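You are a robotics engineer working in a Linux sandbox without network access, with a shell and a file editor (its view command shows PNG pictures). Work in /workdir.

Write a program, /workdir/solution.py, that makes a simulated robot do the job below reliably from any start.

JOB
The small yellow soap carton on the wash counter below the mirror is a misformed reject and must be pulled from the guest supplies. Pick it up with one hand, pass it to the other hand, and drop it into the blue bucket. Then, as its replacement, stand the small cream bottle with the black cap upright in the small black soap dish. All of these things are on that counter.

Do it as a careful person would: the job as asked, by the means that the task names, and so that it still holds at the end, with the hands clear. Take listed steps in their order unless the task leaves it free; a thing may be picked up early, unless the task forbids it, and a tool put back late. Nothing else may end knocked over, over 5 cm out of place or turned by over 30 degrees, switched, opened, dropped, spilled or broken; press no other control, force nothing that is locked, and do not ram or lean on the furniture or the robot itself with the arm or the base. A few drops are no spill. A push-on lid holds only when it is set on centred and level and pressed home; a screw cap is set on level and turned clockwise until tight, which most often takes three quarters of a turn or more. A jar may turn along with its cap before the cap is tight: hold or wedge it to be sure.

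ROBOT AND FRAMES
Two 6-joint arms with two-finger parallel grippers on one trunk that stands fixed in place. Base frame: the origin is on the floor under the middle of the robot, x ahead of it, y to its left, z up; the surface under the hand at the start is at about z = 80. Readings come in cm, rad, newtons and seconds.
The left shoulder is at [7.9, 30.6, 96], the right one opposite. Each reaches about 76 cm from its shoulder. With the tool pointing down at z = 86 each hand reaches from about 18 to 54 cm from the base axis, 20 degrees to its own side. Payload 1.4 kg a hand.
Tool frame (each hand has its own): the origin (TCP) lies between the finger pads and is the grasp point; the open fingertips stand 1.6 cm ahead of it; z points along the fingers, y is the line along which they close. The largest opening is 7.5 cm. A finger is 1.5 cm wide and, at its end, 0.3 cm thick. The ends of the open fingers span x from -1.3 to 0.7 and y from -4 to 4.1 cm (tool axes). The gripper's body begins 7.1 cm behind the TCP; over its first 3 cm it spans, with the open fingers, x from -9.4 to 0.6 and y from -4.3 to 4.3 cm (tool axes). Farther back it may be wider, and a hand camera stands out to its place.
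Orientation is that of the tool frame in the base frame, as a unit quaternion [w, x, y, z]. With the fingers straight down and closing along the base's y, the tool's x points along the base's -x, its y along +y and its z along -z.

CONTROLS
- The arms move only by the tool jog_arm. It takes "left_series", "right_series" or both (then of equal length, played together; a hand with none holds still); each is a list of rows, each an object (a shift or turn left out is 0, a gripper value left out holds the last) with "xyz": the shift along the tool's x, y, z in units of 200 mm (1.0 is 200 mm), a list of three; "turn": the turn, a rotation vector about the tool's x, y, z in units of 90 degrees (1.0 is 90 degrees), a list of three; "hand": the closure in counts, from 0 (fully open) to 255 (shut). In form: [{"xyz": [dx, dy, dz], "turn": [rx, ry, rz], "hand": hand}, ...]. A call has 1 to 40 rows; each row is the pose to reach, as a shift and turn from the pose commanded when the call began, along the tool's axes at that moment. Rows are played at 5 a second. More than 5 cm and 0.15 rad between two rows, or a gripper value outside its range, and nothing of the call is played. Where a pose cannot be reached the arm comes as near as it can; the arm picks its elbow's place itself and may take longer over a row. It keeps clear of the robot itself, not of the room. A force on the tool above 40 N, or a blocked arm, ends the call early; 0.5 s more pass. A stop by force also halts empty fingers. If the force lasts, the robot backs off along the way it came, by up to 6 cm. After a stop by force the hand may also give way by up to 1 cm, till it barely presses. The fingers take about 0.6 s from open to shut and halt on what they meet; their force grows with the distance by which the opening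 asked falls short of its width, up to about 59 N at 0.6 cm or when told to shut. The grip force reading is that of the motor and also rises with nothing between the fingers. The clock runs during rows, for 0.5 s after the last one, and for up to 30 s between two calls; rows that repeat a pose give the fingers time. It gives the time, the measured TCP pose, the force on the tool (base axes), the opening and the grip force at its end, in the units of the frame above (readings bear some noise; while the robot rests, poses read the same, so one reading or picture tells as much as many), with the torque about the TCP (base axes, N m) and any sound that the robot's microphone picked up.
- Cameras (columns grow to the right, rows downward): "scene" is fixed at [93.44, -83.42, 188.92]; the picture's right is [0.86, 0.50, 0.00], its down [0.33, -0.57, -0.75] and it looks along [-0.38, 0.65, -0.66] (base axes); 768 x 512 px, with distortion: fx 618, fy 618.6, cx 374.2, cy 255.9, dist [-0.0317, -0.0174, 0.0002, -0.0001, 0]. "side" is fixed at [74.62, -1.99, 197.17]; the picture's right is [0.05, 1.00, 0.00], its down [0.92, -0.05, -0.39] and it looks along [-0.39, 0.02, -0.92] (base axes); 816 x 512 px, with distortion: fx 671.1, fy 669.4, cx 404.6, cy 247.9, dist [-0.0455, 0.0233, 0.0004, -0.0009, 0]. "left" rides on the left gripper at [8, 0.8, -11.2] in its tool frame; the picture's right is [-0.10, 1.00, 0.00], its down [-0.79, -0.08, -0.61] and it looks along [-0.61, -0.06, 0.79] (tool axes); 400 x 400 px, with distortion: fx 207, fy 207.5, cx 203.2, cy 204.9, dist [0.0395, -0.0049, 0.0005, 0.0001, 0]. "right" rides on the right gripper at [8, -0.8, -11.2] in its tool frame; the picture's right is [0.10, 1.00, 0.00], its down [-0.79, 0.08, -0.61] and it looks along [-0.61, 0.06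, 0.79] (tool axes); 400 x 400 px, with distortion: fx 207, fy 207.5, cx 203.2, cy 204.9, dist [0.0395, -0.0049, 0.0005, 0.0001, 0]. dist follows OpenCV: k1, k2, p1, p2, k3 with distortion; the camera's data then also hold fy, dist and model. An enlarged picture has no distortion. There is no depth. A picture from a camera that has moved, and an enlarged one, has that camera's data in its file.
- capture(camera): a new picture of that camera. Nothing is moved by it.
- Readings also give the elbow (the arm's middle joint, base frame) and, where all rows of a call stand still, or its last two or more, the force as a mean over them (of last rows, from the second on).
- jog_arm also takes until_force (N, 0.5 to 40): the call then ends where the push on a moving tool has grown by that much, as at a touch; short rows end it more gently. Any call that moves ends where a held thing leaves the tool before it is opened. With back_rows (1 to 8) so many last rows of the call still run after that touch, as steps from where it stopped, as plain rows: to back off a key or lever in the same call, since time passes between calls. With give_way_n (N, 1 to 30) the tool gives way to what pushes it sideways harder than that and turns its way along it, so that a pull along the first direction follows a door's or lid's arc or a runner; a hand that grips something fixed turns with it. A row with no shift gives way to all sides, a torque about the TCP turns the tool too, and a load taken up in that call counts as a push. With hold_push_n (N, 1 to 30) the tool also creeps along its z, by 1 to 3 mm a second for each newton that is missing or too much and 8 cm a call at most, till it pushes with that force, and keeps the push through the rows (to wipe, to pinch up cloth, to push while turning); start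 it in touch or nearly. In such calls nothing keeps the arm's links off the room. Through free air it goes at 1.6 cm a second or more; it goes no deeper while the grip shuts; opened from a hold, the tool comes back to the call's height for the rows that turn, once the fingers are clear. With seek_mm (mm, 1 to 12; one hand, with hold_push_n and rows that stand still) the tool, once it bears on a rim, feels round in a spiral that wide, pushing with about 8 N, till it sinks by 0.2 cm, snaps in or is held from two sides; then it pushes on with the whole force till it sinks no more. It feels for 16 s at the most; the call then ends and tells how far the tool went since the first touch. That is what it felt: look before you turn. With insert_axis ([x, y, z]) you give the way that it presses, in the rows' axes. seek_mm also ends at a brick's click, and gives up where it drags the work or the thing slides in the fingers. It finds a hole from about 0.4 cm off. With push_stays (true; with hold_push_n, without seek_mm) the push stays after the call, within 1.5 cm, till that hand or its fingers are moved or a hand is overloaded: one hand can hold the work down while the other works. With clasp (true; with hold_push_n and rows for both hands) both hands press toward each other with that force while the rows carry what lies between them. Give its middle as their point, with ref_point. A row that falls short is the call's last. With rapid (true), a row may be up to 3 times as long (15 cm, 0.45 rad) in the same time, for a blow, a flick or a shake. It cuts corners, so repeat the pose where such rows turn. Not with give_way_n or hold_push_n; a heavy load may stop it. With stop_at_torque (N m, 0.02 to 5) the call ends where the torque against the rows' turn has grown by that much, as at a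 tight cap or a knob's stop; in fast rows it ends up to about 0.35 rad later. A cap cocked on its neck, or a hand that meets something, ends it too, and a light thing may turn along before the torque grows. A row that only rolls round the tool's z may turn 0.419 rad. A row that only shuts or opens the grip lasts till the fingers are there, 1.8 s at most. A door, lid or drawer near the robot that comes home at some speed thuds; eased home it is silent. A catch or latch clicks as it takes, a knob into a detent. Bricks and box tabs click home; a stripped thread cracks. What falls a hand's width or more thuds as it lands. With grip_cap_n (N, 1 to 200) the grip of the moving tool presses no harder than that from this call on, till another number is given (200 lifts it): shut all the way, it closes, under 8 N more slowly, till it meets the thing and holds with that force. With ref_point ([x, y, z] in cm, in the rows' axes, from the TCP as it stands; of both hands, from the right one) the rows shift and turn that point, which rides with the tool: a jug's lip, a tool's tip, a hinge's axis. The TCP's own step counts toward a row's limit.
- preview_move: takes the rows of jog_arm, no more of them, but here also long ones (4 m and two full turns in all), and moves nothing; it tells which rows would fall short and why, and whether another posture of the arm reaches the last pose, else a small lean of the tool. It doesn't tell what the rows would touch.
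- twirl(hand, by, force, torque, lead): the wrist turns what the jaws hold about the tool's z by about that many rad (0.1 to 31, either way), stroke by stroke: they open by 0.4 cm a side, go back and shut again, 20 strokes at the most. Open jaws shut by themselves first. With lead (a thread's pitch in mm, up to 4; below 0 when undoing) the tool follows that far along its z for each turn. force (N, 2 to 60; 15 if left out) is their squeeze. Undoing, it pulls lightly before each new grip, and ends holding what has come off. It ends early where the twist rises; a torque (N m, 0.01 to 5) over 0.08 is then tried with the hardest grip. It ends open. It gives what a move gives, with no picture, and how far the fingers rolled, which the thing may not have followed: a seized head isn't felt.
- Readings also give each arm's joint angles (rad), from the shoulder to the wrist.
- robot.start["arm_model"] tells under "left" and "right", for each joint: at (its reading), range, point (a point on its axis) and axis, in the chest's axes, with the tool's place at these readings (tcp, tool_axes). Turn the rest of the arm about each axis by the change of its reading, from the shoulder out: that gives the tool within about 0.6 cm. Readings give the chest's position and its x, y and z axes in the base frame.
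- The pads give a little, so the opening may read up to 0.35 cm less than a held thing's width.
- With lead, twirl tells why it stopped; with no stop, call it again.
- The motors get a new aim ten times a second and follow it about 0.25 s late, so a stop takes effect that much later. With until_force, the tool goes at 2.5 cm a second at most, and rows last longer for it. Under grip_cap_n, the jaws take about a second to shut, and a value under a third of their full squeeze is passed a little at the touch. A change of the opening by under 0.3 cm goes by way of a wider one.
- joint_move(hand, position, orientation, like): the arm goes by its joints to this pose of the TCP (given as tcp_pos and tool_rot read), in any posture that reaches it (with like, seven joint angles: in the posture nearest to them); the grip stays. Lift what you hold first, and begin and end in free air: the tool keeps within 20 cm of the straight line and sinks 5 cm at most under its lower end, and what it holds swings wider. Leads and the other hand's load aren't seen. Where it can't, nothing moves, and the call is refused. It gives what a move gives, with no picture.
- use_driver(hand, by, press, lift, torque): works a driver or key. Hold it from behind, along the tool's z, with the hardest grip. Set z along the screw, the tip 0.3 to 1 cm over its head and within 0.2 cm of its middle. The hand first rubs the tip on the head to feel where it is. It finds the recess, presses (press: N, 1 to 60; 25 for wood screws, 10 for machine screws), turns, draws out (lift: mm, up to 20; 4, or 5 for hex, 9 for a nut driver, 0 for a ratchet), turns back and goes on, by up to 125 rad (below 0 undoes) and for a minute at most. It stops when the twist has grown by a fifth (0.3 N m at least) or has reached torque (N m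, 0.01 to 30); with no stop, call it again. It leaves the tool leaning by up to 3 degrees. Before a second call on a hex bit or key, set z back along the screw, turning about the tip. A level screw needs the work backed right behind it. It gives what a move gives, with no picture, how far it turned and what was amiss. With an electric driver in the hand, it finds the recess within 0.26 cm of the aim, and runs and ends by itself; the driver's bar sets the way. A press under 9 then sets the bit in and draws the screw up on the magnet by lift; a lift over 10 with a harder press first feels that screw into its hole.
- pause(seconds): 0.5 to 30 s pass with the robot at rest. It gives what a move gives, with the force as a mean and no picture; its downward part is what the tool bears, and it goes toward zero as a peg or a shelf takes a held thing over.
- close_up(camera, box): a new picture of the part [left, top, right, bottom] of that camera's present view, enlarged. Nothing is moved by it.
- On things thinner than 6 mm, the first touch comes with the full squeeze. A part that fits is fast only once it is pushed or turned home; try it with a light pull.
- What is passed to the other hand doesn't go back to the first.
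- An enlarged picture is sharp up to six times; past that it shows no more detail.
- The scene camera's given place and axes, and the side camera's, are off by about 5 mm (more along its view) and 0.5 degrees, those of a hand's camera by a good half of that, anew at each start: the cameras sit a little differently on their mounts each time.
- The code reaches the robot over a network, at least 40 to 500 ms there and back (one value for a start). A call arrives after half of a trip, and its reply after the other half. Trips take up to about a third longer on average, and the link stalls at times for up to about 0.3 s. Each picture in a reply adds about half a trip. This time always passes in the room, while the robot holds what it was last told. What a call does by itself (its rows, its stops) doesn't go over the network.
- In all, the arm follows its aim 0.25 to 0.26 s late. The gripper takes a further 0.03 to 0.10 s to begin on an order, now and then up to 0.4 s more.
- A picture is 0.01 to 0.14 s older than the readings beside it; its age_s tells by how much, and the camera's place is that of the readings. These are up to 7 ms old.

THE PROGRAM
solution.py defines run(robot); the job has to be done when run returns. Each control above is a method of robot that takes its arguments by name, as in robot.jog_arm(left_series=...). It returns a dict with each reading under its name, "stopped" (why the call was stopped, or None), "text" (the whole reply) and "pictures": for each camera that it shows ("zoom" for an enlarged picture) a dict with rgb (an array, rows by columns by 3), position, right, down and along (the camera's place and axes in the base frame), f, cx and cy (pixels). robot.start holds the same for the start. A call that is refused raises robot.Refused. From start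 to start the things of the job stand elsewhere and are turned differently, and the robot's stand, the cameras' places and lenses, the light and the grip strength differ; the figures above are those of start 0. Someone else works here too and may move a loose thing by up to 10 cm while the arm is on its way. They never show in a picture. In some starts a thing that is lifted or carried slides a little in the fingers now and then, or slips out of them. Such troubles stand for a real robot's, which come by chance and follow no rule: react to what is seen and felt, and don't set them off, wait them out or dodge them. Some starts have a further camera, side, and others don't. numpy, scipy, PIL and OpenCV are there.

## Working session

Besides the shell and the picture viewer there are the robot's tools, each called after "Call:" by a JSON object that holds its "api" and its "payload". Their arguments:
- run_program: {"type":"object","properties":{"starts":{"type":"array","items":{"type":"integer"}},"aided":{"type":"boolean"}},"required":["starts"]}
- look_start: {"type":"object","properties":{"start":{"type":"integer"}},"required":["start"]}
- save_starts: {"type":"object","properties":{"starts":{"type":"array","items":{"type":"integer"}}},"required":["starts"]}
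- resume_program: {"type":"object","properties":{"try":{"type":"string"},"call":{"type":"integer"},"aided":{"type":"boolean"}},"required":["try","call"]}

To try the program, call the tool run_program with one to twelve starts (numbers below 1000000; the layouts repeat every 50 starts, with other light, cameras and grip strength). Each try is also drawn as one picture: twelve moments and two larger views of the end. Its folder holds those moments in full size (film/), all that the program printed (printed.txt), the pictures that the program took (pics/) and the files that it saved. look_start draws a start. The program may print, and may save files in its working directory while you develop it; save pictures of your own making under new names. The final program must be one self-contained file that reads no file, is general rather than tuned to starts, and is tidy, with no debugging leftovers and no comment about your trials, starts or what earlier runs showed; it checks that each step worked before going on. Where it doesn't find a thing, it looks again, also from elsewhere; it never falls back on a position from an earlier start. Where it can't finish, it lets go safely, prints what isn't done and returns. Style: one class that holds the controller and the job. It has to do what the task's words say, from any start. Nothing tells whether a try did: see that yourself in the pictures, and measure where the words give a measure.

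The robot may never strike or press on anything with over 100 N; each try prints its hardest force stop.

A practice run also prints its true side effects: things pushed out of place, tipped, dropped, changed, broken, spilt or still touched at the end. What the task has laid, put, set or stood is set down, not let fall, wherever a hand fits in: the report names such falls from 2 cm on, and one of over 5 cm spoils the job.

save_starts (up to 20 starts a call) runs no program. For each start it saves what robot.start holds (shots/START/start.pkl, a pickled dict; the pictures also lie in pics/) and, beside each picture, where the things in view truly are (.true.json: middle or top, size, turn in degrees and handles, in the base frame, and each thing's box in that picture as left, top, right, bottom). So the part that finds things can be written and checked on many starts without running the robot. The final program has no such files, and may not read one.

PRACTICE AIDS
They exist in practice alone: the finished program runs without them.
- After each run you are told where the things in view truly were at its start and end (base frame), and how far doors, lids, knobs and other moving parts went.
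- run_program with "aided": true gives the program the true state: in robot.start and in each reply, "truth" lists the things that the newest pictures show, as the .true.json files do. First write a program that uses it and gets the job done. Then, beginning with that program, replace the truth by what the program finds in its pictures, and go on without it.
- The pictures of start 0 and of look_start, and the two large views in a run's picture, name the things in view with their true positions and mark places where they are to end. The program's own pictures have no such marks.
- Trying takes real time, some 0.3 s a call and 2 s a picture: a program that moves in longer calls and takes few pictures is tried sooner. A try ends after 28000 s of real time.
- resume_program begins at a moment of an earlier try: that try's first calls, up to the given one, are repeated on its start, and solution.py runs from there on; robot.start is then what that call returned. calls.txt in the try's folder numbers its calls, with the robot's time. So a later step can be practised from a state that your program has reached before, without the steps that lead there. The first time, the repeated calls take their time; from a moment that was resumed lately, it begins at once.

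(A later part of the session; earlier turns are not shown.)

```bash
cd /workdir && sed -n 420,760p core.py
```

```text
        balls = []
        for side in SIGN:
            hand = self.hand(side, self.gap[side], [sought])
            if side == camera:
                balls.append(np.c_[self.pose[side][0] + hand[:, :3] @ self.pose[side][1].T, hand[:, 3] + 0.1])
            else:
                middles, radii = arm_balls(side, inverse(side, self.pose[side]), hand)
                balls.append(np.c_[middles, radii + (0.3 if camera in SIGN else 1.0)])
        if camera in SIGN and sought != "bottle" and "bottle" in self.things:
            balls.append(thing_balls("bottle", self.things["bottle"]))
        balls = np.concatenate(balls)
        at = project(view, balls[:, :3])
        depth = np.full(colour.shape[:2], 1000.0, np.float32)
        for i in np.argsort(-at[:, 2]):
            if at[i, 2] > balls[i, 3] + 0.5:
                cv2.circle(depth, at[i, :2].round().astype(int).tolist(), round(view["f"] * balls[i, 3] / at[i, 2]), at[i, 2], -1)
        if sought != "bucket" and "bucket" in self.things and camera in self.fixed:
            middle = self.things["bucket"][0]
            hull = cv2.convexHull(project(view, middle + drum(9.5, 15.0, -13.3, 13.3))[:, :2].astype(np.int32))
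            hidden = cv2.fillConvexPoly(np.zeros(depth.shape, np.uint8), hull, 1) > 0
            depth[hidden] = np.minimum(depth[hidden], project(view, middle + 6.0 * UP)[2])
        view["planes"] = np.dstack(planes + [depth]).astype(np.float32)
        return view

    def fit(self, view, name, pose, spread, prior, axes=np.eye(3), pivot=None, rounds=12):
        """Refine a pose by shifts along the axes and turns about them; returns its match and the pose.

        Turns about the first two axes swing the thing round the pivot, as a leaning hand's camera would show it,
        so the pose is returned twice: as it is seen, and without that swing.
        """
        pivot = pose[0] if pivot is None else pivot

        def poses(x):
            swing = exp(x[:, 3:] * [1, 1, 0] @ axes.T)
            spin = exp(x[:, 3:] * [0, 0, 1] @ axes.T)
            return pivot + rotate(swing, pose[0] + x[:, :3] @ axes.T - pivot), swing @ spin @ pose[1]

        mean, cov = np.zeros(6), np.diag(np.square(spread))
        for i in range(rounds):
            x = self.rng.multivariate_normal(mean, cov, 20 * rounds)
            band = BAND[name] * max(0.82 ** i, 0.25)
            merit = 60.0 * match(view, name, poses(x), band) - 0.5 * np.square(x / np.array(prior)).sum(1)
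            best = x[np.argsort(-merit)[:3 * rounds]]
            cov = 0.2 * cov + 0.9 * (best - mean).T @ (best - mean) / len(best)
            mean = best.mean(0)
        P, R = poses(np.array([mean, mean * [1, 1, 1, 0, 0, 1]]))
        return match(view, name, (P[:1], R[:1]), 0.7 * BAND[name])[0], (P[0], R[0]), (P[1], R[1])

    def refine(self, view, name, pose):
        """Fit a thing that rests on the counter near a pose."""
        band, spin = BAND[name], 0.15 * (name == "carton" or pose[1][2, 2] < 0.7)
        if view["camera"] in SIGN:
            p, R = self.pose[view["camera"]]
            score, seen, level = self.fit(view, name, pose, [band, band, 0.4, 0.025, 0.04, spin], [3.0, 3.0, 0.5, 0.025, 0.06, 1.0],
                                          turn("z", bearing(R[:, 1])), p)
        else:
            score, seen, level = self.fit(view, name, pose, [1.5 * band, 1.5 * band, 0, 0, 0, spin], [9.0] * 6, rounds=6)
        return score, seen, level

    def detect(self, view, name):
        """The best match of a thing on the counter, as fit gives it; its last known place is tried first."""
        best, area = (0.0, None, None), WORK_AREA
        if name in self.things and name not in self.lost:
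            best = self.refine(view, name, self.things[name])
            area = self.things[name][0][:2] + np.array([[-13.0], [13.0]])
        heights = (-0.8, 0.0, 0.8) if view["camera"] in SIGN else (0.0,)
        for stands, handicap in zip(rests(name), (0.03, 0.06)):
            if best[0] < PLAIN[name]:
                for pose in scan(view, name, area, stands, heights):
                    found = self.refine(view, name, pose)
                    if found[0] * grounded(view, name, found[1][0][None])[0] > best[0] + handicap:
                        best = found
        return best

    def survey(self, names=("bucket", "dish", "bottle", "carton"), hands=()):
        """Bring the places of the things on the counter up to date; returns the names of those seen."""
        pictures = {camera: self.picture(camera) for camera in [*self.fixed, *hands]}
        away = [name for name, _ in self.held.values()] + ["carton"] * self.discarded
        seen = set()
        for name in [name for name in names if name not in away]:
            found = [self.detect(self.view(camera, picture, name), name) for camera, picture in pictures.items()]
            score, _, pose = max(found, key=lambda result: result[0])
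            if score < SURE[name]:
                continue
            seen.add(name)
            agreeing = [p[0] for s, _, p in found if s > SURE[name] and np.linalg.norm(p[0] - pose[0]) < 3.0]
            pose = np.r_[np.mean(agreeing, 0)[:2], pose[0][2]], pose[1]
            if name in self.lost or name not in self.things or np.linalg.norm(pose[0] - self.things[name][0]) > 3.0:
                self.things[name] = pose
                self.lost.pop(name, None)
        return seen

    def find(self, name):
        """Whether a thing is on the counter, looking also from elsewhere if need be."""
        if name not in self.lost and name in self.survey():
            return True
        self.lost.setdefault(name, np.zeros(3))
        if "left" not in self.held and self.ready:
            self.park("left")
        for position, heading, pitch in [PARK["right"]] + LOOKOUTS:
            pose = np.array(position), tool_frame(heading, pitch)
            if self.room("right", inverse("right", pose)) > 3.0:
                self.travel("right", pose)
                if self.survey([name], ["right"]):
                    return True
        return False

    def require(self, name):
        if not self.find(name):
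            raise LookupError(f"the {name} is nowhere to be seen")

    def sight(self, side, name):
        """A thing on the counter as a hand's camera sees it; moving to that pose cancels the arm's own errors."""
        old = self.things[name]
        score, seen, level = self.detect(self.view(side, self.picture(side), name), name)
        if score < SURE[name] * (1.4 if name == "carton" else 1.0):
            self.lost[name] = old[0]
            raise RuntimeError(f"the {side} hand does not see the {name} where it was")
        if name == "carton":
            seen, level = nearest_twin(seen, old), nearest_twin(level, old)
        self.things[name] = level
        return seen

    def inspect(self, side):
        """Measure how a thing lies in the hand: as it was gripped, unless it has clearly slid or swung."""
        name, grip = self.held[side]
        view = self.view(side, self.picture(side), name)
        tool, best = self.pose[side], SURE[name] - 0.08
        for slide, swing in ((0.25, 0.04), (1.2, 0.04), (1.0, 0.25)):
            spread = np.array([slide, 0.15, slide, 0.03, swing, 0.03])
            score, seen, _ = self.fit(view, name, compose(tool, grip), spread, 1.25 * spread, tool[1])
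            if score > best + 0.08:
                best, self.held[side] = score, (name, compose(invert(tool), seen))
            if best > PLAIN[name] + 0.1:
                break

    def calibrate(self, side, earlier):
        """Find where a hand's camera sits from its open fingers, which stay dark while the background changes."""
        picture = self.picture(side)
        self.view(side, picture, "fingers")
        tone = self.tone[side]
        view = self.view(side, dict(picture, rgb=np.maximum(picture["rgb"], earlier["rgb"])), "fingers")
        self.tone[side] = tone
        p, R = self.pose[side]
        score, seen, _ = self.fit(view, "fingers", (p, R), [0.4, 0.4, 0.4, 0, 0, 0], [1.0] * 6, R)
        if score > SURE["fingers"]:
            self.mount[side] = (p - seen[0]) @ R

    # ---- planning ----

    def hand(self, side, gap, skip=()):
        """Balls that fill a hand and what it holds."""
        if side in self.held and self.held[side][0] not in skip:
            return np.r_[hand_balls(gap), thing_balls(*self.held[side])]
        return hand_balls(gap)

    def room(self, side, q, gap=None, skip=()):
        """How much room an arm has at joint angles q, in cm; nearness to a joint's limit counts as want of room."""
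        room = np.atleast_1d(slack(q))
        near = room > -3.0
        hand = self.hand(side, self.gap[side] if gap is None else gap, skip)
        middles, radii = arm_balls(side, np.atleast_2d(q)[near], hand)
        gaps = [outside(np.abs(middles - [2.0, 0.0, 88.0]) - [12.0, 40.0, 4.0]), 60.0 - middles[..., 1], 84.0 - middles[..., 0]]
        gaps += [distance(middles, name, pose) for name, pose in self.things.items() if name not in skip]
        height = middles[..., 2] - radii - COUNTER + 1.8 * (radii < 0.6) * ("counter" in skip)
        least = np.minimum(np.min(gaps, 0) - radii, np.minimum(2.0 * height + 1.0, height + 2.0)).min(-1)
        other = OTHER[side]
        if other not in skip:
            rival = arm_balls(other, inverse(other, self.pose[other]), self.hand(other, self.gap[other]))
            least = np.minimum(least, between((middles[:, ::2], radii[::2]), rival))
        room[near] = np.minimum(room[near], least)
        return room.reshape(q.shape[:-1])

    def search(self, merit, low, high, count=3000):
        """The point of a box at which a merit is highest, and that merit."""
        low, high = np.array(low, float), np.array(high, float)
        x = self.rng.uniform(low, high, (count, len(low)))
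        for i in range(6):
            top = x[np.argsort(-merit(x))[:25]]
            noise = self.rng.normal(size=(300, len(low))) * (high - low) * 0.08 * 0.7 ** i
            x = np.r_[top, np.clip(top.repeat(12, 0) + noise, low, high)]
        value = merit(x)
        return x[value.argmax()], value.max()

    def carton_grips(self):
        """Grips on the carton, near one end so that the other stays free, and how well each is liked."""
        p, R = self.things["carton"]
        up = np.abs(R[2]).argmax()
        ahead, sign, skew, pitch = grid([k for k in range(3) if k != up], (-1.0, 1.0), (-0.2, 0.0, 0.2), np.radians(np.arange(10, 56, 5)))
        u = R.T[ahead] * sign[:, None]
        wide = CARTON[3 - up - ahead] > 5.0
        behind = np.maximum(0.5 * CARTON[ahead] - 2.0, 0.0) + 0.25 * np.cos(pitch) + 0.9 * np.sin(pitch)
        height = np.maximum(1.6 * np.cos(pitch) + 0.6 * np.sin(pitch) + 0.2, CARTON[up] - 0.8) - CARTON[up] / 2
        tools = p - behind[:, None] * u + height[:, None] * UP, tool_frame(bearing(u) + skew / (1 + wide), pitch)
        return tools, -0.8 * wide - 1.5 * np.abs(pitch - 0.6) - 7.0 * np.abs(skew)

    def bottle_grips(self):
        """Grips on the bottle's body, and how well each is liked; one that lies is best gripped so that it can be stood up."""
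        p, R = self.things["bottle"]
        if standing("bottle", (p, R)):
            heading, pitch = grid(np.radians(np.arange(-60, 111, 5)), np.radians(np.arange(25, 66, 2.5)))
            return (p - 0.5 * UP - 0.2 * turn("z", heading)[..., 0], tool_frame(heading, pitch)), -2.0 * np.abs(pitch - 0.75)
        pitch, roll, skew, lean = grid(np.radians(np.arange(-48, 49, 4)), (0.0, np.pi), (-0.3, 0.0, 0.3), (-0.2, 0.0, 0.2))
        Q = turn("z", bearing(-R[:, 2]) + skew) @ turn("x", lean) @ tool_frame(0.0, pitch, roll)
        height = 1.6 * np.cos(pitch) + 0.6 * np.abs(np.sin(pitch)) + 2.2 * np.abs(lean) - 1.3
        liking = 2.5 * np.exp(-np.square((pitch - np.where(roll, 0.56, 0.77)) / 0.12)) - 6.0 * np.abs(skew) - 12.0 * np.abs(lean)
        return (p + 0.3 * R[:, 2] + np.maximum(height, 0.0)[:, None] * UP, Q), liking

    def opening(self, name):
        """How wide a hand opens for a thing: fully, but for a bottle that lies."""
        return 5.4 if name == "bottle" and name in self.things and not standing(name, self.things[name]) else OPEN

    def grip_room(self, side, name, tool, way, skip=()):
        joints = [inverse(side, shifted(tool, k * way)) for k in (0.0, 0.5, 1.0)]
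        return np.min([self.room(side, q, self.opening(name), (name, "counter", *skip)) for q in joints], 0)

    def best_grip(self, side, name, skip=()):
        """The tool pose by which to take a thing from the counter, the way off it, and the room that it has."""
        tools, liking = self.carton_grips() if name == "carton" else self.bottle_grips()
        ways = way_off(tools, standing(name, self.things[name])) * np.ones((len(liking), 1))
        room = self.grip_room(side, name, tools, ways, skip)
        i = (np.minimum(room, 3.7) + 3.0 * np.minimum(room, 1.0) + 0.1 * np.minimum(room, 6.0) + liking).argmax()
        return (tools[0][i], tools[1][i]), ways[i], room[i]

    def free_spot(self, side):
        """A pose in which to leave a held thing on the counter; a bottle stands, or else lies ready to be stood up."""
        name, grip = self.held[side]
        here = compose(self.pose[side], grip)[0]
        faces = np.r_[turn("x", np.arange(4) * np.pi / 2), turn("y", [np.pi / 2, -np.pi / 2])]
        half = CARTON / 2 if name == "carton" else np.array(DRUMS[name])

        def poses(x):
            R = turn("z", x[:, 2]) @ faces[x[:, 3].astype(int)]
            return np.c_[x[:, :2], COUNTER + np.abs(R[:, 2]) @ half], R

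        def merit(x):
            P, R = rest = poses(x)
            tool, stands = compose(rest, invert(grip)), standing(name, rest)
            room = np.minimum(self.grip_room(side, name, tool, way_off(tool, stands)), slack(inverse(side, shifted(tool, 3.0 * UP))))
            if name == "bottle":
                again = slack(inverse(side, (P + 6.5 * UP, tool_frame(bearing(-R[..., 2]), 0.77))))
                liking = np.where(stands, 5.0, 0.3 * np.minimum(again, 4.0) + 9.0 * R[:, 2, 2])
            else:
                liking = COUNTER - P[:, 2]
            space = np.min([distance(P, other, pose) for other, pose in self.things.items()], 0)
            value = np.minimum(room, 3.5) + 6.0 * np.minimum(room, 0.8) + 0.3 * np.minimum(space, 15.0) + 2.0 * np.minimum(space, 5.0)
            return value + liking - 0.05 * np.linalg.norm(P - here, axis=1)

        x, _ = self.search(merit, [*CLEAR_AREA[0], -np.pi, 0.0], [*CLEAR_AREA[1], np.pi, 5.99], 8000)
        P, R = poses(x[None])
        return P[0], R[0]

    def takes(self, giver):
        """Grips in the carton's frame by which the other hand can take it across its thickness, and their merits."""
        flip, angle, x, y = grid((-0.5, 0.5), np.arange(24) / 12, np.linspace(-2.1, 2.1, 7), np.linspace(-1.2, 1.2, 5))
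        P = np.c_[x, y, 0 * x]
        R = turn("z", np.pi * angle) @ turn("y", np.pi / 2) @ turn("z", np.pi * flip)
        p, Q = invert(self.held[giver][1])
        giving = np.r_[hand_balls(self.gap[giver]), hand_balls(OPEN)]
        taking = np.r_[hand_balls(TAKING_GAP), hand_balls(CARTON[2])]
        room = between((P[:, None] + taking[:, :3] @ back(R), taking[:, 3] - 0.06 * np.minimum(taking[:, 2], 0.0)),
                       (p + giving[:, :3] @ Q.T, giving[:, 3] - 0.06 * np.minimum(giving[:, 2], 0.0)))
        pad = np.array([[a, 0.0, b] for a, b in ((0.4, 1.5), (-0.6, 1.5), (0.4, 0.3), (-1.2, 0.3), (0.4, -0.9), (-1.6, -0.9))])
        cover = ramp((CARTON / 2 - np.abs(P[:, None] + pad @ back(R)))[..., :2].min(-1), -0.3, 0.3).mean(-1)
        merit = 3.0 * np.minimum(room, 1.0) + 3.0 * cover
        keep = [i + merit[i:i + 35].argmax() for i in range(0, len(merit), 35)]
        keep = [i for i in keep if room[i] > min(0.5, room.max() - 0.1)]
        return (P[keep], R[keep]), merit[keep] - merit.max()

    def meeting(self, giver):
        """Where the hands meet: the giver's pose, and the taker's grip in the carton's frame."""
        taker, grip = OTHER[giver], self.held[giver][1]
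        takes, quality = self.takes(giver)

        def poses(x):
            R = tool_frame(x[:, 3], x[:, 4], x[:, 5])
            give = x[:, :3] - R @ grip[0], R
            k = x[:, 6].astype(int)
            return give, compose(compose(give, grip), (takes[0][k], takes[1][k])), k

        def merit(x):
            give, take, k = poses(x)
            arms = [(giver, give), (taker, take), (giver, shifted(give, -6.0 * give[1][..., 2])),
                    (taker, shifted(take, -7.0 * take[1][..., 2]))]
            joints = [inverse(side, pose) for side, pose in arms]
            room = np.min([slack(q) for q in joints], 0) - 2.5
            good = np.argsort(-room)[:400]
            room -= 20.0
            rooms = [self.room(side, q[good], skip=SIGN) for (side, _), q in zip(arms, joints)]
            limbs = [arm_balls(side, q[good], hand_balls(0.0)[-12:]) for (side, _), q in zip(arms[:2], joints)]
            room[good] = np.min(rooms + [between(*limbs), room[good] + 20.0], 0)
            value = np.minimum(room, 4.5) + quality[k] - np.abs(x[:, :3] - MEETING) @ [0.2, 0.14, 0.08]
            for name in ("bottle", "dish"):
                if name in self.things:
                    value -= 0.25 * np.maximum(10.0 - np.linalg.norm(x[:, :2] - self.things[name][0][:2], axis=1), 0.0)
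            return value

        x, value = self.search(merit, [47.0, -24.0, 86.0, -0.3, 0.3, -2.0, 0.0], [60.0, 8.0, 124.0, 2.2, 2.0, 2.0, len(quality) - 0.01], 40000)
        give, _, k = poses(x[None])
        if value < -6.0:
            raise RuntimeError("the hands cannot meet")
        return (give[0][0], give[1][0]), (takes[0][k[0]], takes[1][k[0]])

    # ---- moving ----

    def jog(self, side, rows, **options):
        """One call of the arm; checks that it ran to its end and that nothing held was lost."""
        try:
            reply = self.robot.jog_arm(**{side + "_series": rows}, **options)
        except self.robot.Refused as refusal:
            raise RuntimeError(f"the {side} arm refused to move: {refusal}") from refusal
        self.read(reply)
        if reply["stopped"]:
            self.drag[side] = np.zeros(6)
            self.read(self.robot.pause(seconds=1.5))
        for hand, (name, grip) in list(self.held.items()):
            if self.gap[hand] < self.width[hand] - 0.45:
                del self.held[hand]
                self.way_out[hand] = self.pose[hand][0] + way_off(self.pose[hand], name == "bottle")
                if OTHER[hand] not in self.held:
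                    self.lost[name] = compose(self.pose[hand], grip)[0]
                    self.things[name] = np.r_[self.lost[name][:2], rests(name)[0][0][0]], np.eye(3)
                raise RuntimeError(f"the {name} slipped out of the {hand} hand")
        if reply["stopped"]:
            raise RuntimeError(f"the {side} arm was stopped: {reply['stopped']}")

    def follow(self, side, path, pace):
        """Run an arm along a path of joint angles, at most so many cm a row, leading each joint by its friction."""
        for count in range(6, 300):
            Q = path(eased(count))
            (P, R), _ = forward(side, Q)
            steps = np.linalg.norm(np.diff(P, axis=0), axis=1), 27.0 * np.linalg.norm(log(back(R[:-1]) @ R[1:]), axis=1)
            if np.max(steps) < pace:
                break
        else:
            raise RuntimeError(f"the {side} arm has no smooth way")
        lead = [self.drag[side]]
        for step in np.diff(Q, axis=0):
            lead.append(np.clip(lead[-1] + 4.0 * step, -PLAY, PLAY))
        self.drag[side] = lead[-1]
        Q = Q + lead
```

```bash
cd /workdir && sed -n 760,1090p core.py
```

```text
        Q = Q + lead
        (P, R), _ = forward(side, np.r_[Q, Q[-1:]])
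        for i in range(0, len(P) - 1, 40):
            shifts = (P[i + 1:i + 41] - P[i]) @ R[i] / 20.0
            turns = log(R[i].T @ R[i + 1:i + 41]) / (np.pi / 2)
            self.jog(side, [{"xyz": s.tolist(), "turn": t.tolist()} for s, t in zip(shifts, turns)])

    def move(self, side, target):
        """Move slowly in a straight line."""
        p, R = self.pose[side]

        def path(t):
            Q = inverse(side, (p + t[:, None] * (target[0] - p), R @ exp(t[:, None] * log(R.T @ target[1]))))
            Q[:, 2] = np.maximum(Q[:, 2], min(Q[0, 2], FOREARM_BEND + 0.15))
            return Q

        self.follow(side, path, 0.9)

    def settle(self, side, target):
        """Move in a straight line, then make up for what the joints' friction has left."""
        for _ in range(3):
            way, angle = apart(self.pose[side], target)
            if way < 0.25 and angle < 0.03:
                break
            self.move(side, target)

    def travel(self, side, target, upright=False):
        """Go to a pose on a curve that keeps clear of everything; upright keeps a held thing so, and low."""
        p, R = self.pose[side]
        if max(apart((p, R), target) * np.array([1.0, 20.0])) < 1.5:
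            return
        start, end = inverse(side, (p, R)), inverse(side, target)
        margin = 4.0 if upright else 6.0

        def curve(t, bend):
            bulge = np.c_[3 * t * (1 - t) ** 2, 3 * t * t * (1 - t)] @ bend
            if upright:
                return inverse(side, (p + t[:, None] * (target[0] - p) + bulge[..., :3] * [12, 12, 1], R @ exp(t[:, None] * log(R.T @ target[1]))))
            return start + t[:, None] * (end - start) + bulge

        t = np.linspace(0.0, 1.0, 24)
        mean, spread = np.zeros((2, 6)), np.full((2, 6), 0.6)
        least = min(self.room(side, np.array([start, end])).min() - 0.7, 2.0)
        for i in range(24):
            bends = mean + spread * self.rng.normal(size=(80, 2, 6))
            bends[0] = mean
            Q = curve(t, bends)
            room = self.room(side, Q)
            cost = np.linalg.norm(np.diff(Q, axis=1), axis=-1).sum(-1) + np.square(np.maximum(margin - room, 0.0)).mean(-1)
            cost += 3.0 * np.maximum(least + 0.5 - room.min(-1), 0.0)
            order = np.argsort(cost)
            if i >= 7 and room[order[0]].min() > least:
                break
            mean, spread = bends[order[:10]].mean(0), 1.25 * bends[order[:10]].std(0)
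        else:
            raise RuntimeError(f"the {side} arm has no free way")
        self.follow(side, lambda t: curve(t, bends[order[0]]), 1.4 if upright else 2.1 if side in self.held else 3.0)
        if apart(self.pose[side], target)[0] > 0.6:
            self.move(side, target)

    def close_in(self, side, goal, way, stages):
        """Approach a pose along a way, asking anew at each stage where the pose is; returns the pose."""
        target = goal()
        self.way_out[side] = target[0] + way
        for stage in stages:
            for _ in range(3):
                self.settle(side, shifted(target, stage * way))
                old, target = target, goal()
                shift, angle = apart(old, target)
                if shift > 1.8 or angle > 0.25:
                    raise RuntimeError("the thing has moved")
                shift, angle = apart(self.pose[side], shifted(target, stage * way))
                if shift < 0.45 and angle < 0.08:
                    break
        if shift > 0.8:
            raise RuntimeError(f"the {side} hand did not get to its place")
        return target

    def withdraw(self, side):
        """Back off from close work, drawing in toward the shoulder where the arm would else be overstretched."""
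        if side in self.way_out:
            p, R = self.way_out.pop(side), self.pose[side][1]
            P = p + np.arange(8.0)[:, None] * turn("z", bearing(shoulder(side) - p))[:, 0]
            self.move(side, (P[np.minimum(slack(inverse(side, (P, R[None].repeat(8, 0)))), 0.5).argmax()], R))

    def park(self, side):
        position, heading, pitch = PARK[side]
        self.withdraw(side)
        self.travel(side, (np.array(position), tool_frame(heading, pitch)))

    def open(self, side, gap=OPEN):
        self.held.pop(side, None)
        if abs(self.gap[side] - gap) > 0.2:
            self.jog(side, [{"hand": round(255 * (1.0 - gap / OPEN))}] * 2)

    def grasp(self, side, name, pose, width):
        """Shut a hand on a thing that is seen at a pose, and check that it holds it by that width."""
        p, R = compose(invert(self.pose[side]), pose)
        across = R @ (R[1] * (np.abs(R[1]) > 0.7 if name == "carton" else [1, 1, 0]))
        squared = exp(np.cross(across / np.linalg.norm(across), [0.0, 1.0, 0.0])) @ R
        self.jog(side, [{"hand": 255}] * 4, grip_cap_n=GRIP_FORCE)
        if not width - 0.6 < self.gap[side] < width + 0.4:
            raise RuntimeError(f"the {side} hand shut to {self.gap[side]:.1f} cm on the {name}")
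        self.held[side] = name, (p * [1, 0, 1], squared)
        self.width[side] = self.gap[side]
        self.things.pop(name, None)

    def release(self, side, tool, rest):
        """Lower a hand to a pose at which what it holds rests on something, let go and back off."""
        name = self.held[side][0]
        self.move(side, shifted(tool, -0.5 * UP))
        self.things[name] = rest
        self.way_out[side] = self.pose[side][0] + way_off(tool, standing(name, rest))
        self.open(side)
        self.withdraw(side)

    # ---- the job ----

    def prepare(self):
        earlier = {side: self.picture(side) for side in SIGN}
        self.park("right")
        self.calibrate("right", earlier["right"])
        self.require("bucket")
        self.park("left")
        self.calibrate("left", earlier["left"])
        self.ready = True

    def pick(self, side, name):
        """Pick a thing up from the counter; if the bottle stands in the way of the carton, pick that up instead."""
        self.park(OTHER[side])
        for _ in range(4):
            planned = self.things[name]
            self.open(side, self.opening(name))
            tool, way, room = self.best_grip(side, name)
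            if room < 1.0 and self.best_grip(side, name, ["bottle"])[2] > max(room + 0.5, 0.0):
                return self.pick("right", "bottle")
            if room < 0.0:
                self.lost[name] = planned[0]
                raise RuntimeError(f"the {side} hand cannot get at the {name}")
            self.travel(side, shifted(tool, way))
            self.survey([other for other in self.things if other != name])
            self.sight(side, name)
            grip = compose(invert(planned), tool)
            shift, angle = apart(planned, self.things[name])
            if shift < 2.5 and angle < 0.2 and self.grip_room(side, name, compose(self.things[name], grip), way) > min(1.5, room - 0.5):
                break
        if name == "bottle" and self.discarded and self.in_dish():
            return None
        tool = self.close_in(side, lambda: compose(self.sight(side, name), grip), way, (0.45, 0.0))
        rest, seen = self.things[name], compose(tool, invert(grip))
        self.grasp(side, name, seen, CARTON[np.abs(grip[1][:, 1]).argmax()] if name == "carton" else 2 * DRUMS[name][0])
        self.way_out[side] = self.pose[side][0] + (4.0 if standing(name, rest) else 6.0) * UP
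        self.withdraw(side)
        self.inspect(side)
        if standing(name, rest) and invert(self.held[side][1])[0][2] > 0.7:
            now = compose(self.pose[side], self.held[side][1])
            self.release(side, shifted(self.pose[side], (seen[0] - now[0]) * UP), rest)
            raise RuntimeError("the bottle slid down in the fingers")
        return None

    def set_down(self, side):
        """Leave a held thing on a free spot of the counter."""
        name, grip = self.held[side]
        rest = self.free_spot(side)
        upright = standing(name, rest) and standing(name, compose(self.pose[side], grip))
        self.travel(side, shifted(compose(rest, invert(grip)), 3.0 * UP), upright)
        self.inspect(side)
        self.release(side, compose(rest, invert(self.held[side][1])), rest)

    def hand_over(self):
        """Pass the carton from the right hand to the left."""
        give, take = self.meeting("right")
        self.travel("right", give)
        self.inspect("right")
        self.open("left", TAKING_GAP)
        tool = compose(compose(self.pose["right"], self.held["right"][1]), take)
        way = -7.0 * tool[1][:, 2]
        self.travel("left", shifted(tool, way))

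        def goal():
            view = self.view("left", self.picture("left"), "carton")
            expected = compose(self.pose["right"], self.held["right"][1])
            score, seen, _ = self.fit(view, "carton", expected, [0.7] * 3 + [0.06] * 3, [0.8] * 3 + [0.08] * 3)
            if score < SURE["carton"]:
                raise RuntimeError("the left hand does not see the carton")
            return compose(seen, take)

        tool = self.close_in("left", goal, way, (0.5, 0.0))
        self.grasp("left", "carton", compose(tool, invert(take)), CARTON[2])
        del self.way_out["left"]
        self.way_out["right"] = self.pose["right"][0] - 6.0 * self.pose["right"][1][:, 2]
        self.passed = True
        self.open("right")

    def drop(self):
        """Let the carton fall into the bucket from the left hand."""
        self.park("right")
        self.inspect("left")
        self.require("bucket")
        for _ in range(3):
            middle = self.things["bucket"][0]

            def poses(x):
                R = tool_frame(x[:, 3], x[:, 4], x[:, 5])
                return middle + x[:, :3] - R @ self.held["left"][1][0], R

            def merit(x):
                tool = poses(x)
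                room = self.room("left", inverse("left", tool), OPEN)
                return np.minimum(room, 4.0) - 0.3 * np.hypot(x[:, 0], x[:, 1]) - 0.1 * x[:, 2] - 3.0 * np.abs(tool[1][:, 2, 1])

            P, R = poses(self.search(merit, [-4.0, -4.0, 15.0, -1.2, 0.3, -0.5], [4.0, 4.0, 28.0, 0.6, 1.4, 0.5], 1000)[0][None])
            self.travel("left", (P[0], R[0]))
            self.survey(["bucket"])
            if np.linalg.norm((compose(self.pose["left"], self.held["left"][1])[0] - self.things["bucket"][0])[:2]) < 6.5:
                break
        else:
            raise RuntimeError("the left hand did not get over the bucket")
        self.jog("left", [{}])
        self.lost["carton"], self.heard = compose(self.pose["left"], self.held["left"][1])[0], ""
        self.open("left")
        self.park("left")
        if "thud" not in self.heard or "carton" in self.survey():
            raise RuntimeError("the carton may have missed the bucket")
        self.discarded = True

    def stand_bottle(self):
        """Set the held bottle down in the dish, and check that it stands there."""
        side = "right"
        if "dish" in self.lost or "dish" not in self.things:
            self.require("dish")
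        seat = (DISH_FLOOR - DRUMS["dish"][2] + DRUMS["bottle"][2]) * UP
        for _ in range(4):
            planned = self.things["dish"]
            spin = np.arange(72) * np.pi / 36
            tools = compose((planned[0] + seat, turn("z", spin)), invert(self.held[side][1]))
            joints = [inverse(side, shifted(tools, by)) for by in (0.0, 3.0 * UP, way_off(tools, True))]
            room = np.min([self.room(side, q, OPEN, ("dish", "bottle", "counter")) for q in joints], 0)
            i = (np.minimum(room, 5.0) - np.linalg.norm(log(self.pose[side][1].T @ tools[1]), axis=1)).argmax()
            if room[i] < 0.3:
                self.set_down(side)
                raise RuntimeError("the right hand cannot get at the dish with this grip")
            self.travel(side, (tools[0][i] + 3.0 * UP, tools[1][i]), upright=True)
            self.sight(side, "dish")
            if apart(planned, self.things["dish"])[0] < 3.0:
                break

        def goal():
            self.inspect(side)
            return compose(compose(self.sight(side, "dish"), (seat, turn("z", spin[i]))), invert(self.held[side][1]))

        tool = self.close_in(side, goal, 3.0 * UP, (0.45,))
        self.release(side, tool, (self.things["dish"][0] + seat, np.eye(3)))
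        if not self.in_dish():
            raise RuntimeError("the bottle does not stand in the dish")

    def in_dish(self):
        """Whether the right hand's camera shows the bottle standing in the dish; that ends the job."""
        if "dish" in self.things and apart(self.things["dish"], self.things["bottle"])[0] < 7.0:
            bottle, dish = self.sight("right", "bottle"), self.sight("right", "dish")
            self.placed = standing("bottle", bottle) and np.linalg.norm((bottle[0] - dish[0])[:2]) < 2.2
        return self.placed

    def step(self):
        """Do the next part of the job."""
        if not self.ready:
            self.prepare()
        elif "left" in self.held:
            self.drop()
        elif "right" in self.held:
            name, grip = self.held["right"]
            if name == "carton":
                self.hand_over()
            elif self.discarded and max(grip[1][[0, 2], 2]) < -0.3:
                self.stand_bottle()
            else:
                self.set_down("right")
        elif self.discarded:
            self.require("bottle")
            self.pick("right", "bottle")
        elif self.find("carton"):
            self.pick("left" if self.passed else "right", "carton")
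        elif self.passed and np.linalg.norm((self.lost["carton"] - self.things["bucket"][0])[:2]) < DRUMS["bucket"][1]:
            self.things.pop("carton", None)
            self.discarded = True
        else:
            raise LookupError("the carton is nowhere to be seen")

    def recover(self):
        """Free the hands from close work."""
        for side in list(self.way_out):
            if side not in self.held:
                self.open(side, TAKING_GAP if self.held and side == "left" else OPEN)
            self.withdraw(side)

    def finish(self):
        """Leave nothing in the hands, take them clear, and tell what is not done."""
        for side in ("right", "left"):
            try:
                self.recover()
                if side in self.held:
                    self.set_down(side)
                self.park(side)
            except RuntimeError as trouble:
                print("While clearing up:", trouble)
        for done, what in ((self.passed, "pass the carton to the other hand"), (self.discarded, "drop the carton into the bucket"),
                           (self.placed, "stand the bottle in the soap dish")):
            if not done:
                print("Not done:", what)

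    def run(self):
        setbacks = 0
        for _ in range(30):
            try:
                self.recover()
                self.step()
            except RuntimeError as trouble:
                print("Setback:", trouble)
                setbacks += 1
            except LookupError as trouble:
                print("Giving up:", trouble)
                break
            if self.placed or setbacks > 11:
                break
        self.finish()


def run(robot):
    Job(robot).run()
```

```bash
cd /workdir && cat dev.py && cat mock.py && cat t_edge.py && cat tr.sh && cat show.py
```

```text
# ---------------- development tail ----------------
import pickle, time, traceback
np.set_printoptions(precision=2, suppress=True, linewidth=200)
NAMES = {'carton': 'soap box', 'bottle': 'shower gel bottle', 'dish': 'soap dish', 'bucket': 'bucket'}
OPTS = dict()


class Dev(Job):
    def __init__(s, robot):
        s.last = robot.start; s.t = 0; s.pics = []; s.fits = []; s.truth = None; s.fmax = 0
        super().__init__(robot)
        if OPTS.get('noside') and 'side' in s.fixed: s.fixed.remove('side')
        jog = robot.jog_arm
        def spy(**k):
            r = jog(**k); s.t = r['time_s']; s.last = r
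            extra = {a: b for a, b in r.items() if not any(a.endswith(e) for e in ('_pos', '_rot', '_force', '_moment', '_width', 'angles', '_elbow', 'pictures', 'text', 'time_s', 'position', 'axes', 'truth', 'z of', 'mean force')) and b}
            if extra: s.say('  reply', extra.get('stopped'), extra.get('heard'), r['left_gripper_width'], r['right_gripper_width'])
            return r
        close = robot.close_up
        def spy2(**k):
            r = close(**k); s.truth = r.get('truth'); return r
        class R: pass
        s.robot = R(); s.robot.jog_arm = spy; s.robot.close_up = spy2; s.robot.Refused = robot.Refused; s.robot.start = robot.start
        s.robot.pause = robot.pause

    def say(s, *a): s.lines.append(f'{s.t:6.1f} ' + ' '.join(str(x) for x in a))
    lines = []

    def picture(s, camera):
        p = super().picture(camera)
        s.pics.append(dict(cam=camera, pic=p, t=s.t, pose=dict(s.pose), gap=dict(s.gap), held=dict(s.held), things=dict(s.things), mount=dict(s.mount), tone=dict(s.tone), truth=s.truth))
        p['index'] = len(s.pics) - 1
        return p

    def view(s, camera, picture, sought):
        v = super().view(camera, picture, sought); v['index'] = picture['index']; return v

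    def note(s, view, name, r, how):
        if r[1] is None: s.say(f'  {how} #{view["index"]} {view["camera"]} {name} none'); return
        s.fits.append(dict(index=view['index'], name=name, score=r[0], pose=r[1], how=how, lens={k: v for k, v in view.items() if k != 'planes'}))
        T = [t for t in s.pics[view['index']]['truth'] or [] if t['name'] == NAMES.get(name) and 'centre' in t]
        err = r[2][0] - T[0]['centre'] if T else ''
        s.say(f'  {how} #{view["index"]} {view["camera"]} {name} {r[0]:.2f}', r[2][0], 'err', err, 'swing', np.degrees(log(r[1][1] @ r[2][1].T)).round(1))

    depth = 0
    def detect(s, view, name, *a):
        s.depth += 1; r = super().detect(view, name, *a); s.depth -= 1; s.note(view, name, r, 'detect'); return r

    def fit(s, view, name, *a, **k):
        r = super().fit(view, name, *a, **k)
        if not s.depth: s.note(view, name, r, 'fit')
        return r

    def move(s, side, target, *a, **k):
        try: super().move(side, target, *a, **k)
        finally: s.say('  move', side, 'at', s.pose[side][0], 'off', s.pose[side][0] - target[0], '%.1f' % np.degrees(apart(s.pose[side], target)[1]), 'F', np.array(s.last[side + '_wrist_force']))


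def topple(s):
    """Practice only: skip the carton, and let go of the bottle while it leans, so that it falls."""
    s.prepare(); s.passed = s.discarded = True; s.survey(); s.require('bottle')
    s.pick('right', 'bottle')
    rng = np.random.default_rng(int(s.things['dish'][0][0] * 100))
    g = s.held['right'][1]
    for k in range(999):
        u = rng.uniform(0.1, 0.6); P = (1 - u) * s.pose['right'][0] + u * s.things['dish'][0]; P[2] = 85.0; P[0] = np.clip(P[0], 52, 57)
        R = exp(0.5 * turn('z', rng.uniform(0, 6.3))[:, 0]) @ turn('z', rng.uniform(0, 6.3))
        tool = compose((P, R), invert(g))
        if s.room('right', inverse('right', tool), OPEN, ('bottle', 'counter')) > 2: break
    s.travel('right', shifted(tool, 3 * UP)); s.move('right', tool)
    try: s.jog('right', [{'hand': 0}] * 4)
    except RuntimeError: pass
    s.held = {}; s.lost['bottle'] = P; s.things['bottle'] = P, np.eye(3)
    s.way_out['right'] = s.pose['right'][0] + way_off(s.pose['right'], True); s.say('TOPPLED')


def wrap(name):
    def f(s, *a, **k):
        if name != 'recover': s.say(name, *[x if isinstance(x, (str, float)) else (x[0], 'z', x[1][:, 2]) if isinstance(x, tuple) and len(x) == 2 and hasattr(x[1], 'shape') else '' for x in a])
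        try: r = getattr(Job, name)(s, *a, **k)
        except RuntimeError as e:
            if not hasattr(e, 'said'): e.said = 1; s.say('!!', e)
            raise
        if name in ('grasp', 'open'): s.say('  gap', s.gap)
        if name == 'inspect':
            T = [t for t in s.truth or [] if t['name'] == NAMES[s.held[a[0]][0]] and 'centre' in t]
            s.say('  grip', s.held[a[0]][1][0], np.degrees(log(s.held[a[0]][1][1])).round(0), 'true', (T[0]['centre'] - s.pose[a[0]][0]) @ s.pose[a[0]][1] if T else '', 'tilt', T[0]['tilt'] if T else '')
        if name == 'calibrate': s.say('  mount', s.mount[a[0]])
        return r
    setattr(Dev, name, f)
for n in 'find pick set_down release hand_over drop stand_bottle travel grasp open inspect calibrate close_in recover'.split(): wrap(n)


def run(robot):
    j = Dev(robot)
    try:
        if OPTS.get('topple'): topple(j)
        j.run()
    except Exception: print(traceback.format_exc()[-600:])
    finally:
        open('trace.txt', 'w').write('\n'.join(j.lines) + '\n')
        for p in j.pics: p['pic'] = dict(p['pic'], rgb=cv2.imencode('.png', p['pic']['rgb'])[1])
        pickle.dump(dict(pics=j.pics, fits=j.fits), open('log.pkl', 'wb'))
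        print('END', j.t, 'passed', j.passed, 'discarded', j.discarded, 'placed', j.placed, 'pics', len(j.pics))
from mc_c import *
import io,contextlib
from multiprocessing import Pool
class Mock(Job):
    def follow(s,side,path,pace):
        Q=path(eased(30));(P,R),_=forward(side,Q);s.worst=min(s.worst,float(slack(Q).min()))
        if side in s.held and s.held[side][0]=='bottle': s.high=max(s.high,float(compose((P,R),s.held[side][1])[0][:,2].max()))
        s.pose[side]=P[-1],R[-1]
    def jog(s,side,rows,**k):
        h=rows[-1].get('hand')
        if h is not None: s.gap[side]=OPEN*(1-h/255) if h<255 else s._w;s.heard='thud'
    def grasp(s,side,name,pose,width):
        s._w=width;super().grasp(side,name,pose,width);s.log.append(side[0].upper()+name[0])
    def survey(s,names=('bucket','dish','bottle','carton'),hands=()):
        for n in names:
            if n in s.things: s.lost.pop(n,None)
        return set(s.things)
    def sight(s,side,name): return s.things[name]
    def inspect(s,side): pass
    def picture(s,c): return None
    def view(s,*a): return None
    def fit(s,v,n,pose,*a): return 1,pose,pose
    def set_down(s,side):
        n=s.held[side][0];super().set_down(side);s.log.append('up' if standing(n,s.things[n]) else 'lay')
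    def drop(s):
        s.meet=compose(s.pose['left'],s.held['left'][1])[0];super().drop()
def make(s):
    j=scene(s);j.__class__=Mock;j.log=[];j.worst=9;j.high=0;j.ready=True;j.meet=np.zeros(3);return j
def one(a):
    mode,s,k=a;rng=np.random.default_rng([s,k]);j=make(s);t=time.time()
    if mode=='moved': n=('carton','carton','bottle','dish')[k%4];j.things[n]=moved(j,n,rng)
    if mode=='lying':
        del j.things['carton'];j.passed=j.discarded=True;u=rng.uniform(0,.8)
        j.things['bottle']=(1-u)*j.things['bottle'][0]+u*j.things['dish'][0],np.eye(3);j.edge+=3
        p=moved(j,'bottle',rng,4,9)[0];j.things['bottle']=np.r_[p[:2],81.55],turn('z',rng.uniform(0,6.3))@turn('y',np.pi/2)
        if distance(thing_balls('bottle',j.things['bottle'])[:,:3],'dish',j.things['dish']).min()<1.7: return None
    if mode=='left':
        j.stand_bottle=lambda:setattr(j,'placed',True)
        j.pick('right','carton');j.hand_over();j.recover();c=compose(j.pose['left'],j.held['left'][1])[0];j.held={};j.log=[]
        j.things['carton']=np.r_[c[:2],80.85],turn('z',rng.uniform(0,6.3));j.things['carton']=moved(j,'carton',rng,0,7)
    info={n:(p[0][:2].round().tolist(),round(np.degrees(bearing(p[1][:,2 if n=='bottle' else 0])))) for n,p in j.things.items()}
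    out=io.StringIO()
    with contextlib.redirect_stdout(out): j.run()
    return dict(s=s,k=k,ok=j.placed,log=j.log,said=sorted(set(out.getvalue().splitlines())),info=info,worst=j.worst,high=j.high,meet=j.meet,t=time.time()-t)
if __name__=='__main__':
    mode=sys.argv[1];n=int(sys.argv[2])
    with Pool(2) as pool: R=[r for r in pool.map(one,[(mode,s,k) for s in range(20) for k in range(n)],1) if r]
    from collections import Counter
    print(mode,'ok',sum(r['ok'] for r in R),'of',len(R),'time %.1f'%np.mean([r['t'] for r in R]),'worst slack %.1f'%min(r['worst'] for r in R),'high',np.percentile([r['high'] for r in R],[50,90,100]))
    print(Counter(' '.join(r['log']) for r in R if r['ok']).most_common(8));print(Counter(x for r in R for x in r['said'] if 'Not done' not in x))
    for r in [r for r in R if not r['ok']][:12]: print(r['s'],r['k'],r['info'],' '.join(r['log'][:8]),[x[9:] for x in r['said'] if 'Not done' not in x])
    if mode=='plain': print(np.array([r['meet'] for r in R]).round().tolist())
from mc_c import *
def edge(j,cam,pic):
    view=j.view(cam,pic,'bucket')
    x=np.arange(26.0,56.0,0.5);X,Y=grid(x,np.arange(-46.0,0.0,2.0))
    at=project(view,np.c_[X,Y,0*X+COUNTER]);s=sample(view,at.reshape(len(x),-1,3));seen=s[...,DEPTH]>at[:,2].reshape(len(x),-1)
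    out=[]
    for c in (s[...,GROUND],np.exp(-np.square(np.linalg.norm(s[...,:3]*[2,10,10],axis=-1)))):
        prof=(c*seen).sum(1)/(seen.sum(1)+1e-6)
        rise=np.convolve(prof,np.r_[np.ones(8),-np.ones(8)]/8,'valid');out+=[x[rise.argmax()+8]-.25,rise.max()]
    return out
for s in range(20):
    j=scene(s);k=Job(Fake(start(s)));print(s,j.edge,[np.array(edge(k,c,undist(k.cameras[c])))-[j.edge,0,j.edge,0] for c in k.fixed])
#!/bin/bash
# ./tr.sh RUN_START [from] [to]: compact trace
grep -v -E "detect #[0-9]+ (scene|side)|^ *[0-9.]+ (find|inspect|close_in)|  gap" runs/$1*/trace.txt | awk -v a=${2:-0} -v b=${3:-9999} '$1>=a && $1<=b' | sed -E "s/array\(//g; s/\), 'z',/ z/; s/ +/ /g; s/\[ /[/g" | cut -c1-135
from off import *
import glob
def load(run):
    f=glob.glob(f'runs/{run}*/log.pkl')[0] if not run.startswith('runs') else run+'/log.pkl'
    L=pickle.load(open(f,'rb'))
    for p in L['pics']: p['pic']['rgb']=cv2.imdecode(p['pic']['rgb'],1)
    return L
def show(L,idx,cols=4,size=380,out='v/m1.png',crop=None):
    ims=[];lab=[]
    for i in idx:
        p=L['pics'][i];rgb=p['pic']['rgb'];sc=size/rgb.shape[1]*(400/crop if crop else 1)
        im=cv2.resize(bright(rgb),None,fx=sc,fy=sc,interpolation=cv2.INTER_CUBIC);t=f'#{i} {p["cam"]} t{p["t"]:.0f}'
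        best={}
        for f in L['fits']:
            if f['index']==i and f['score']>best.get(f['name'],dict(score=-9))['score']: best[f['name']]=f
        for f in best.values(): draw(rgb,f['lens'],f['name'],f['pose'],None,sc,im);t+=f' {f["name"][:3]}{f["score"]:.2f}'
        if crop: x=int((200-crop/2)*sc);im=im[0:size,x:x+size]
        ims.append(im);lab.append(t)
    mont(ims,cols,out,1,lab)
def job_at(L,i,s=3):
    p=L['pics'][i];j=Job(Fake(start(s)))
    for k in ('pose','gap','held','things','mount','tone'): setattr(j,k,dict(p[k]))
    return j,p
def planes_im(v,k):
    P=v['planes'];return np.dstack([(P[...,DEPTH]<900)*140,P[...,k]*255,P[...,k]*255]).astype(np.uint8)
if __name__=='__main__':
    L=load(sys.argv[1]);idx=[]
    for a in sys.argv[2].split(','):
        idx+=list(range(int(a.split('-')[0]),int(a.split('-')[-1])+1))
    if 'hand' in sys.argv: idx=[i for i in idx if i<len(L['pics']) and L['pics'][i]['cam'] in SIGN]
    show(L,idx,5 if len(idx)>8 else min(4,len(idx)),300 if len(idx)>8 else 380,crop=280 if 'crop' in sys.argv else None)
```

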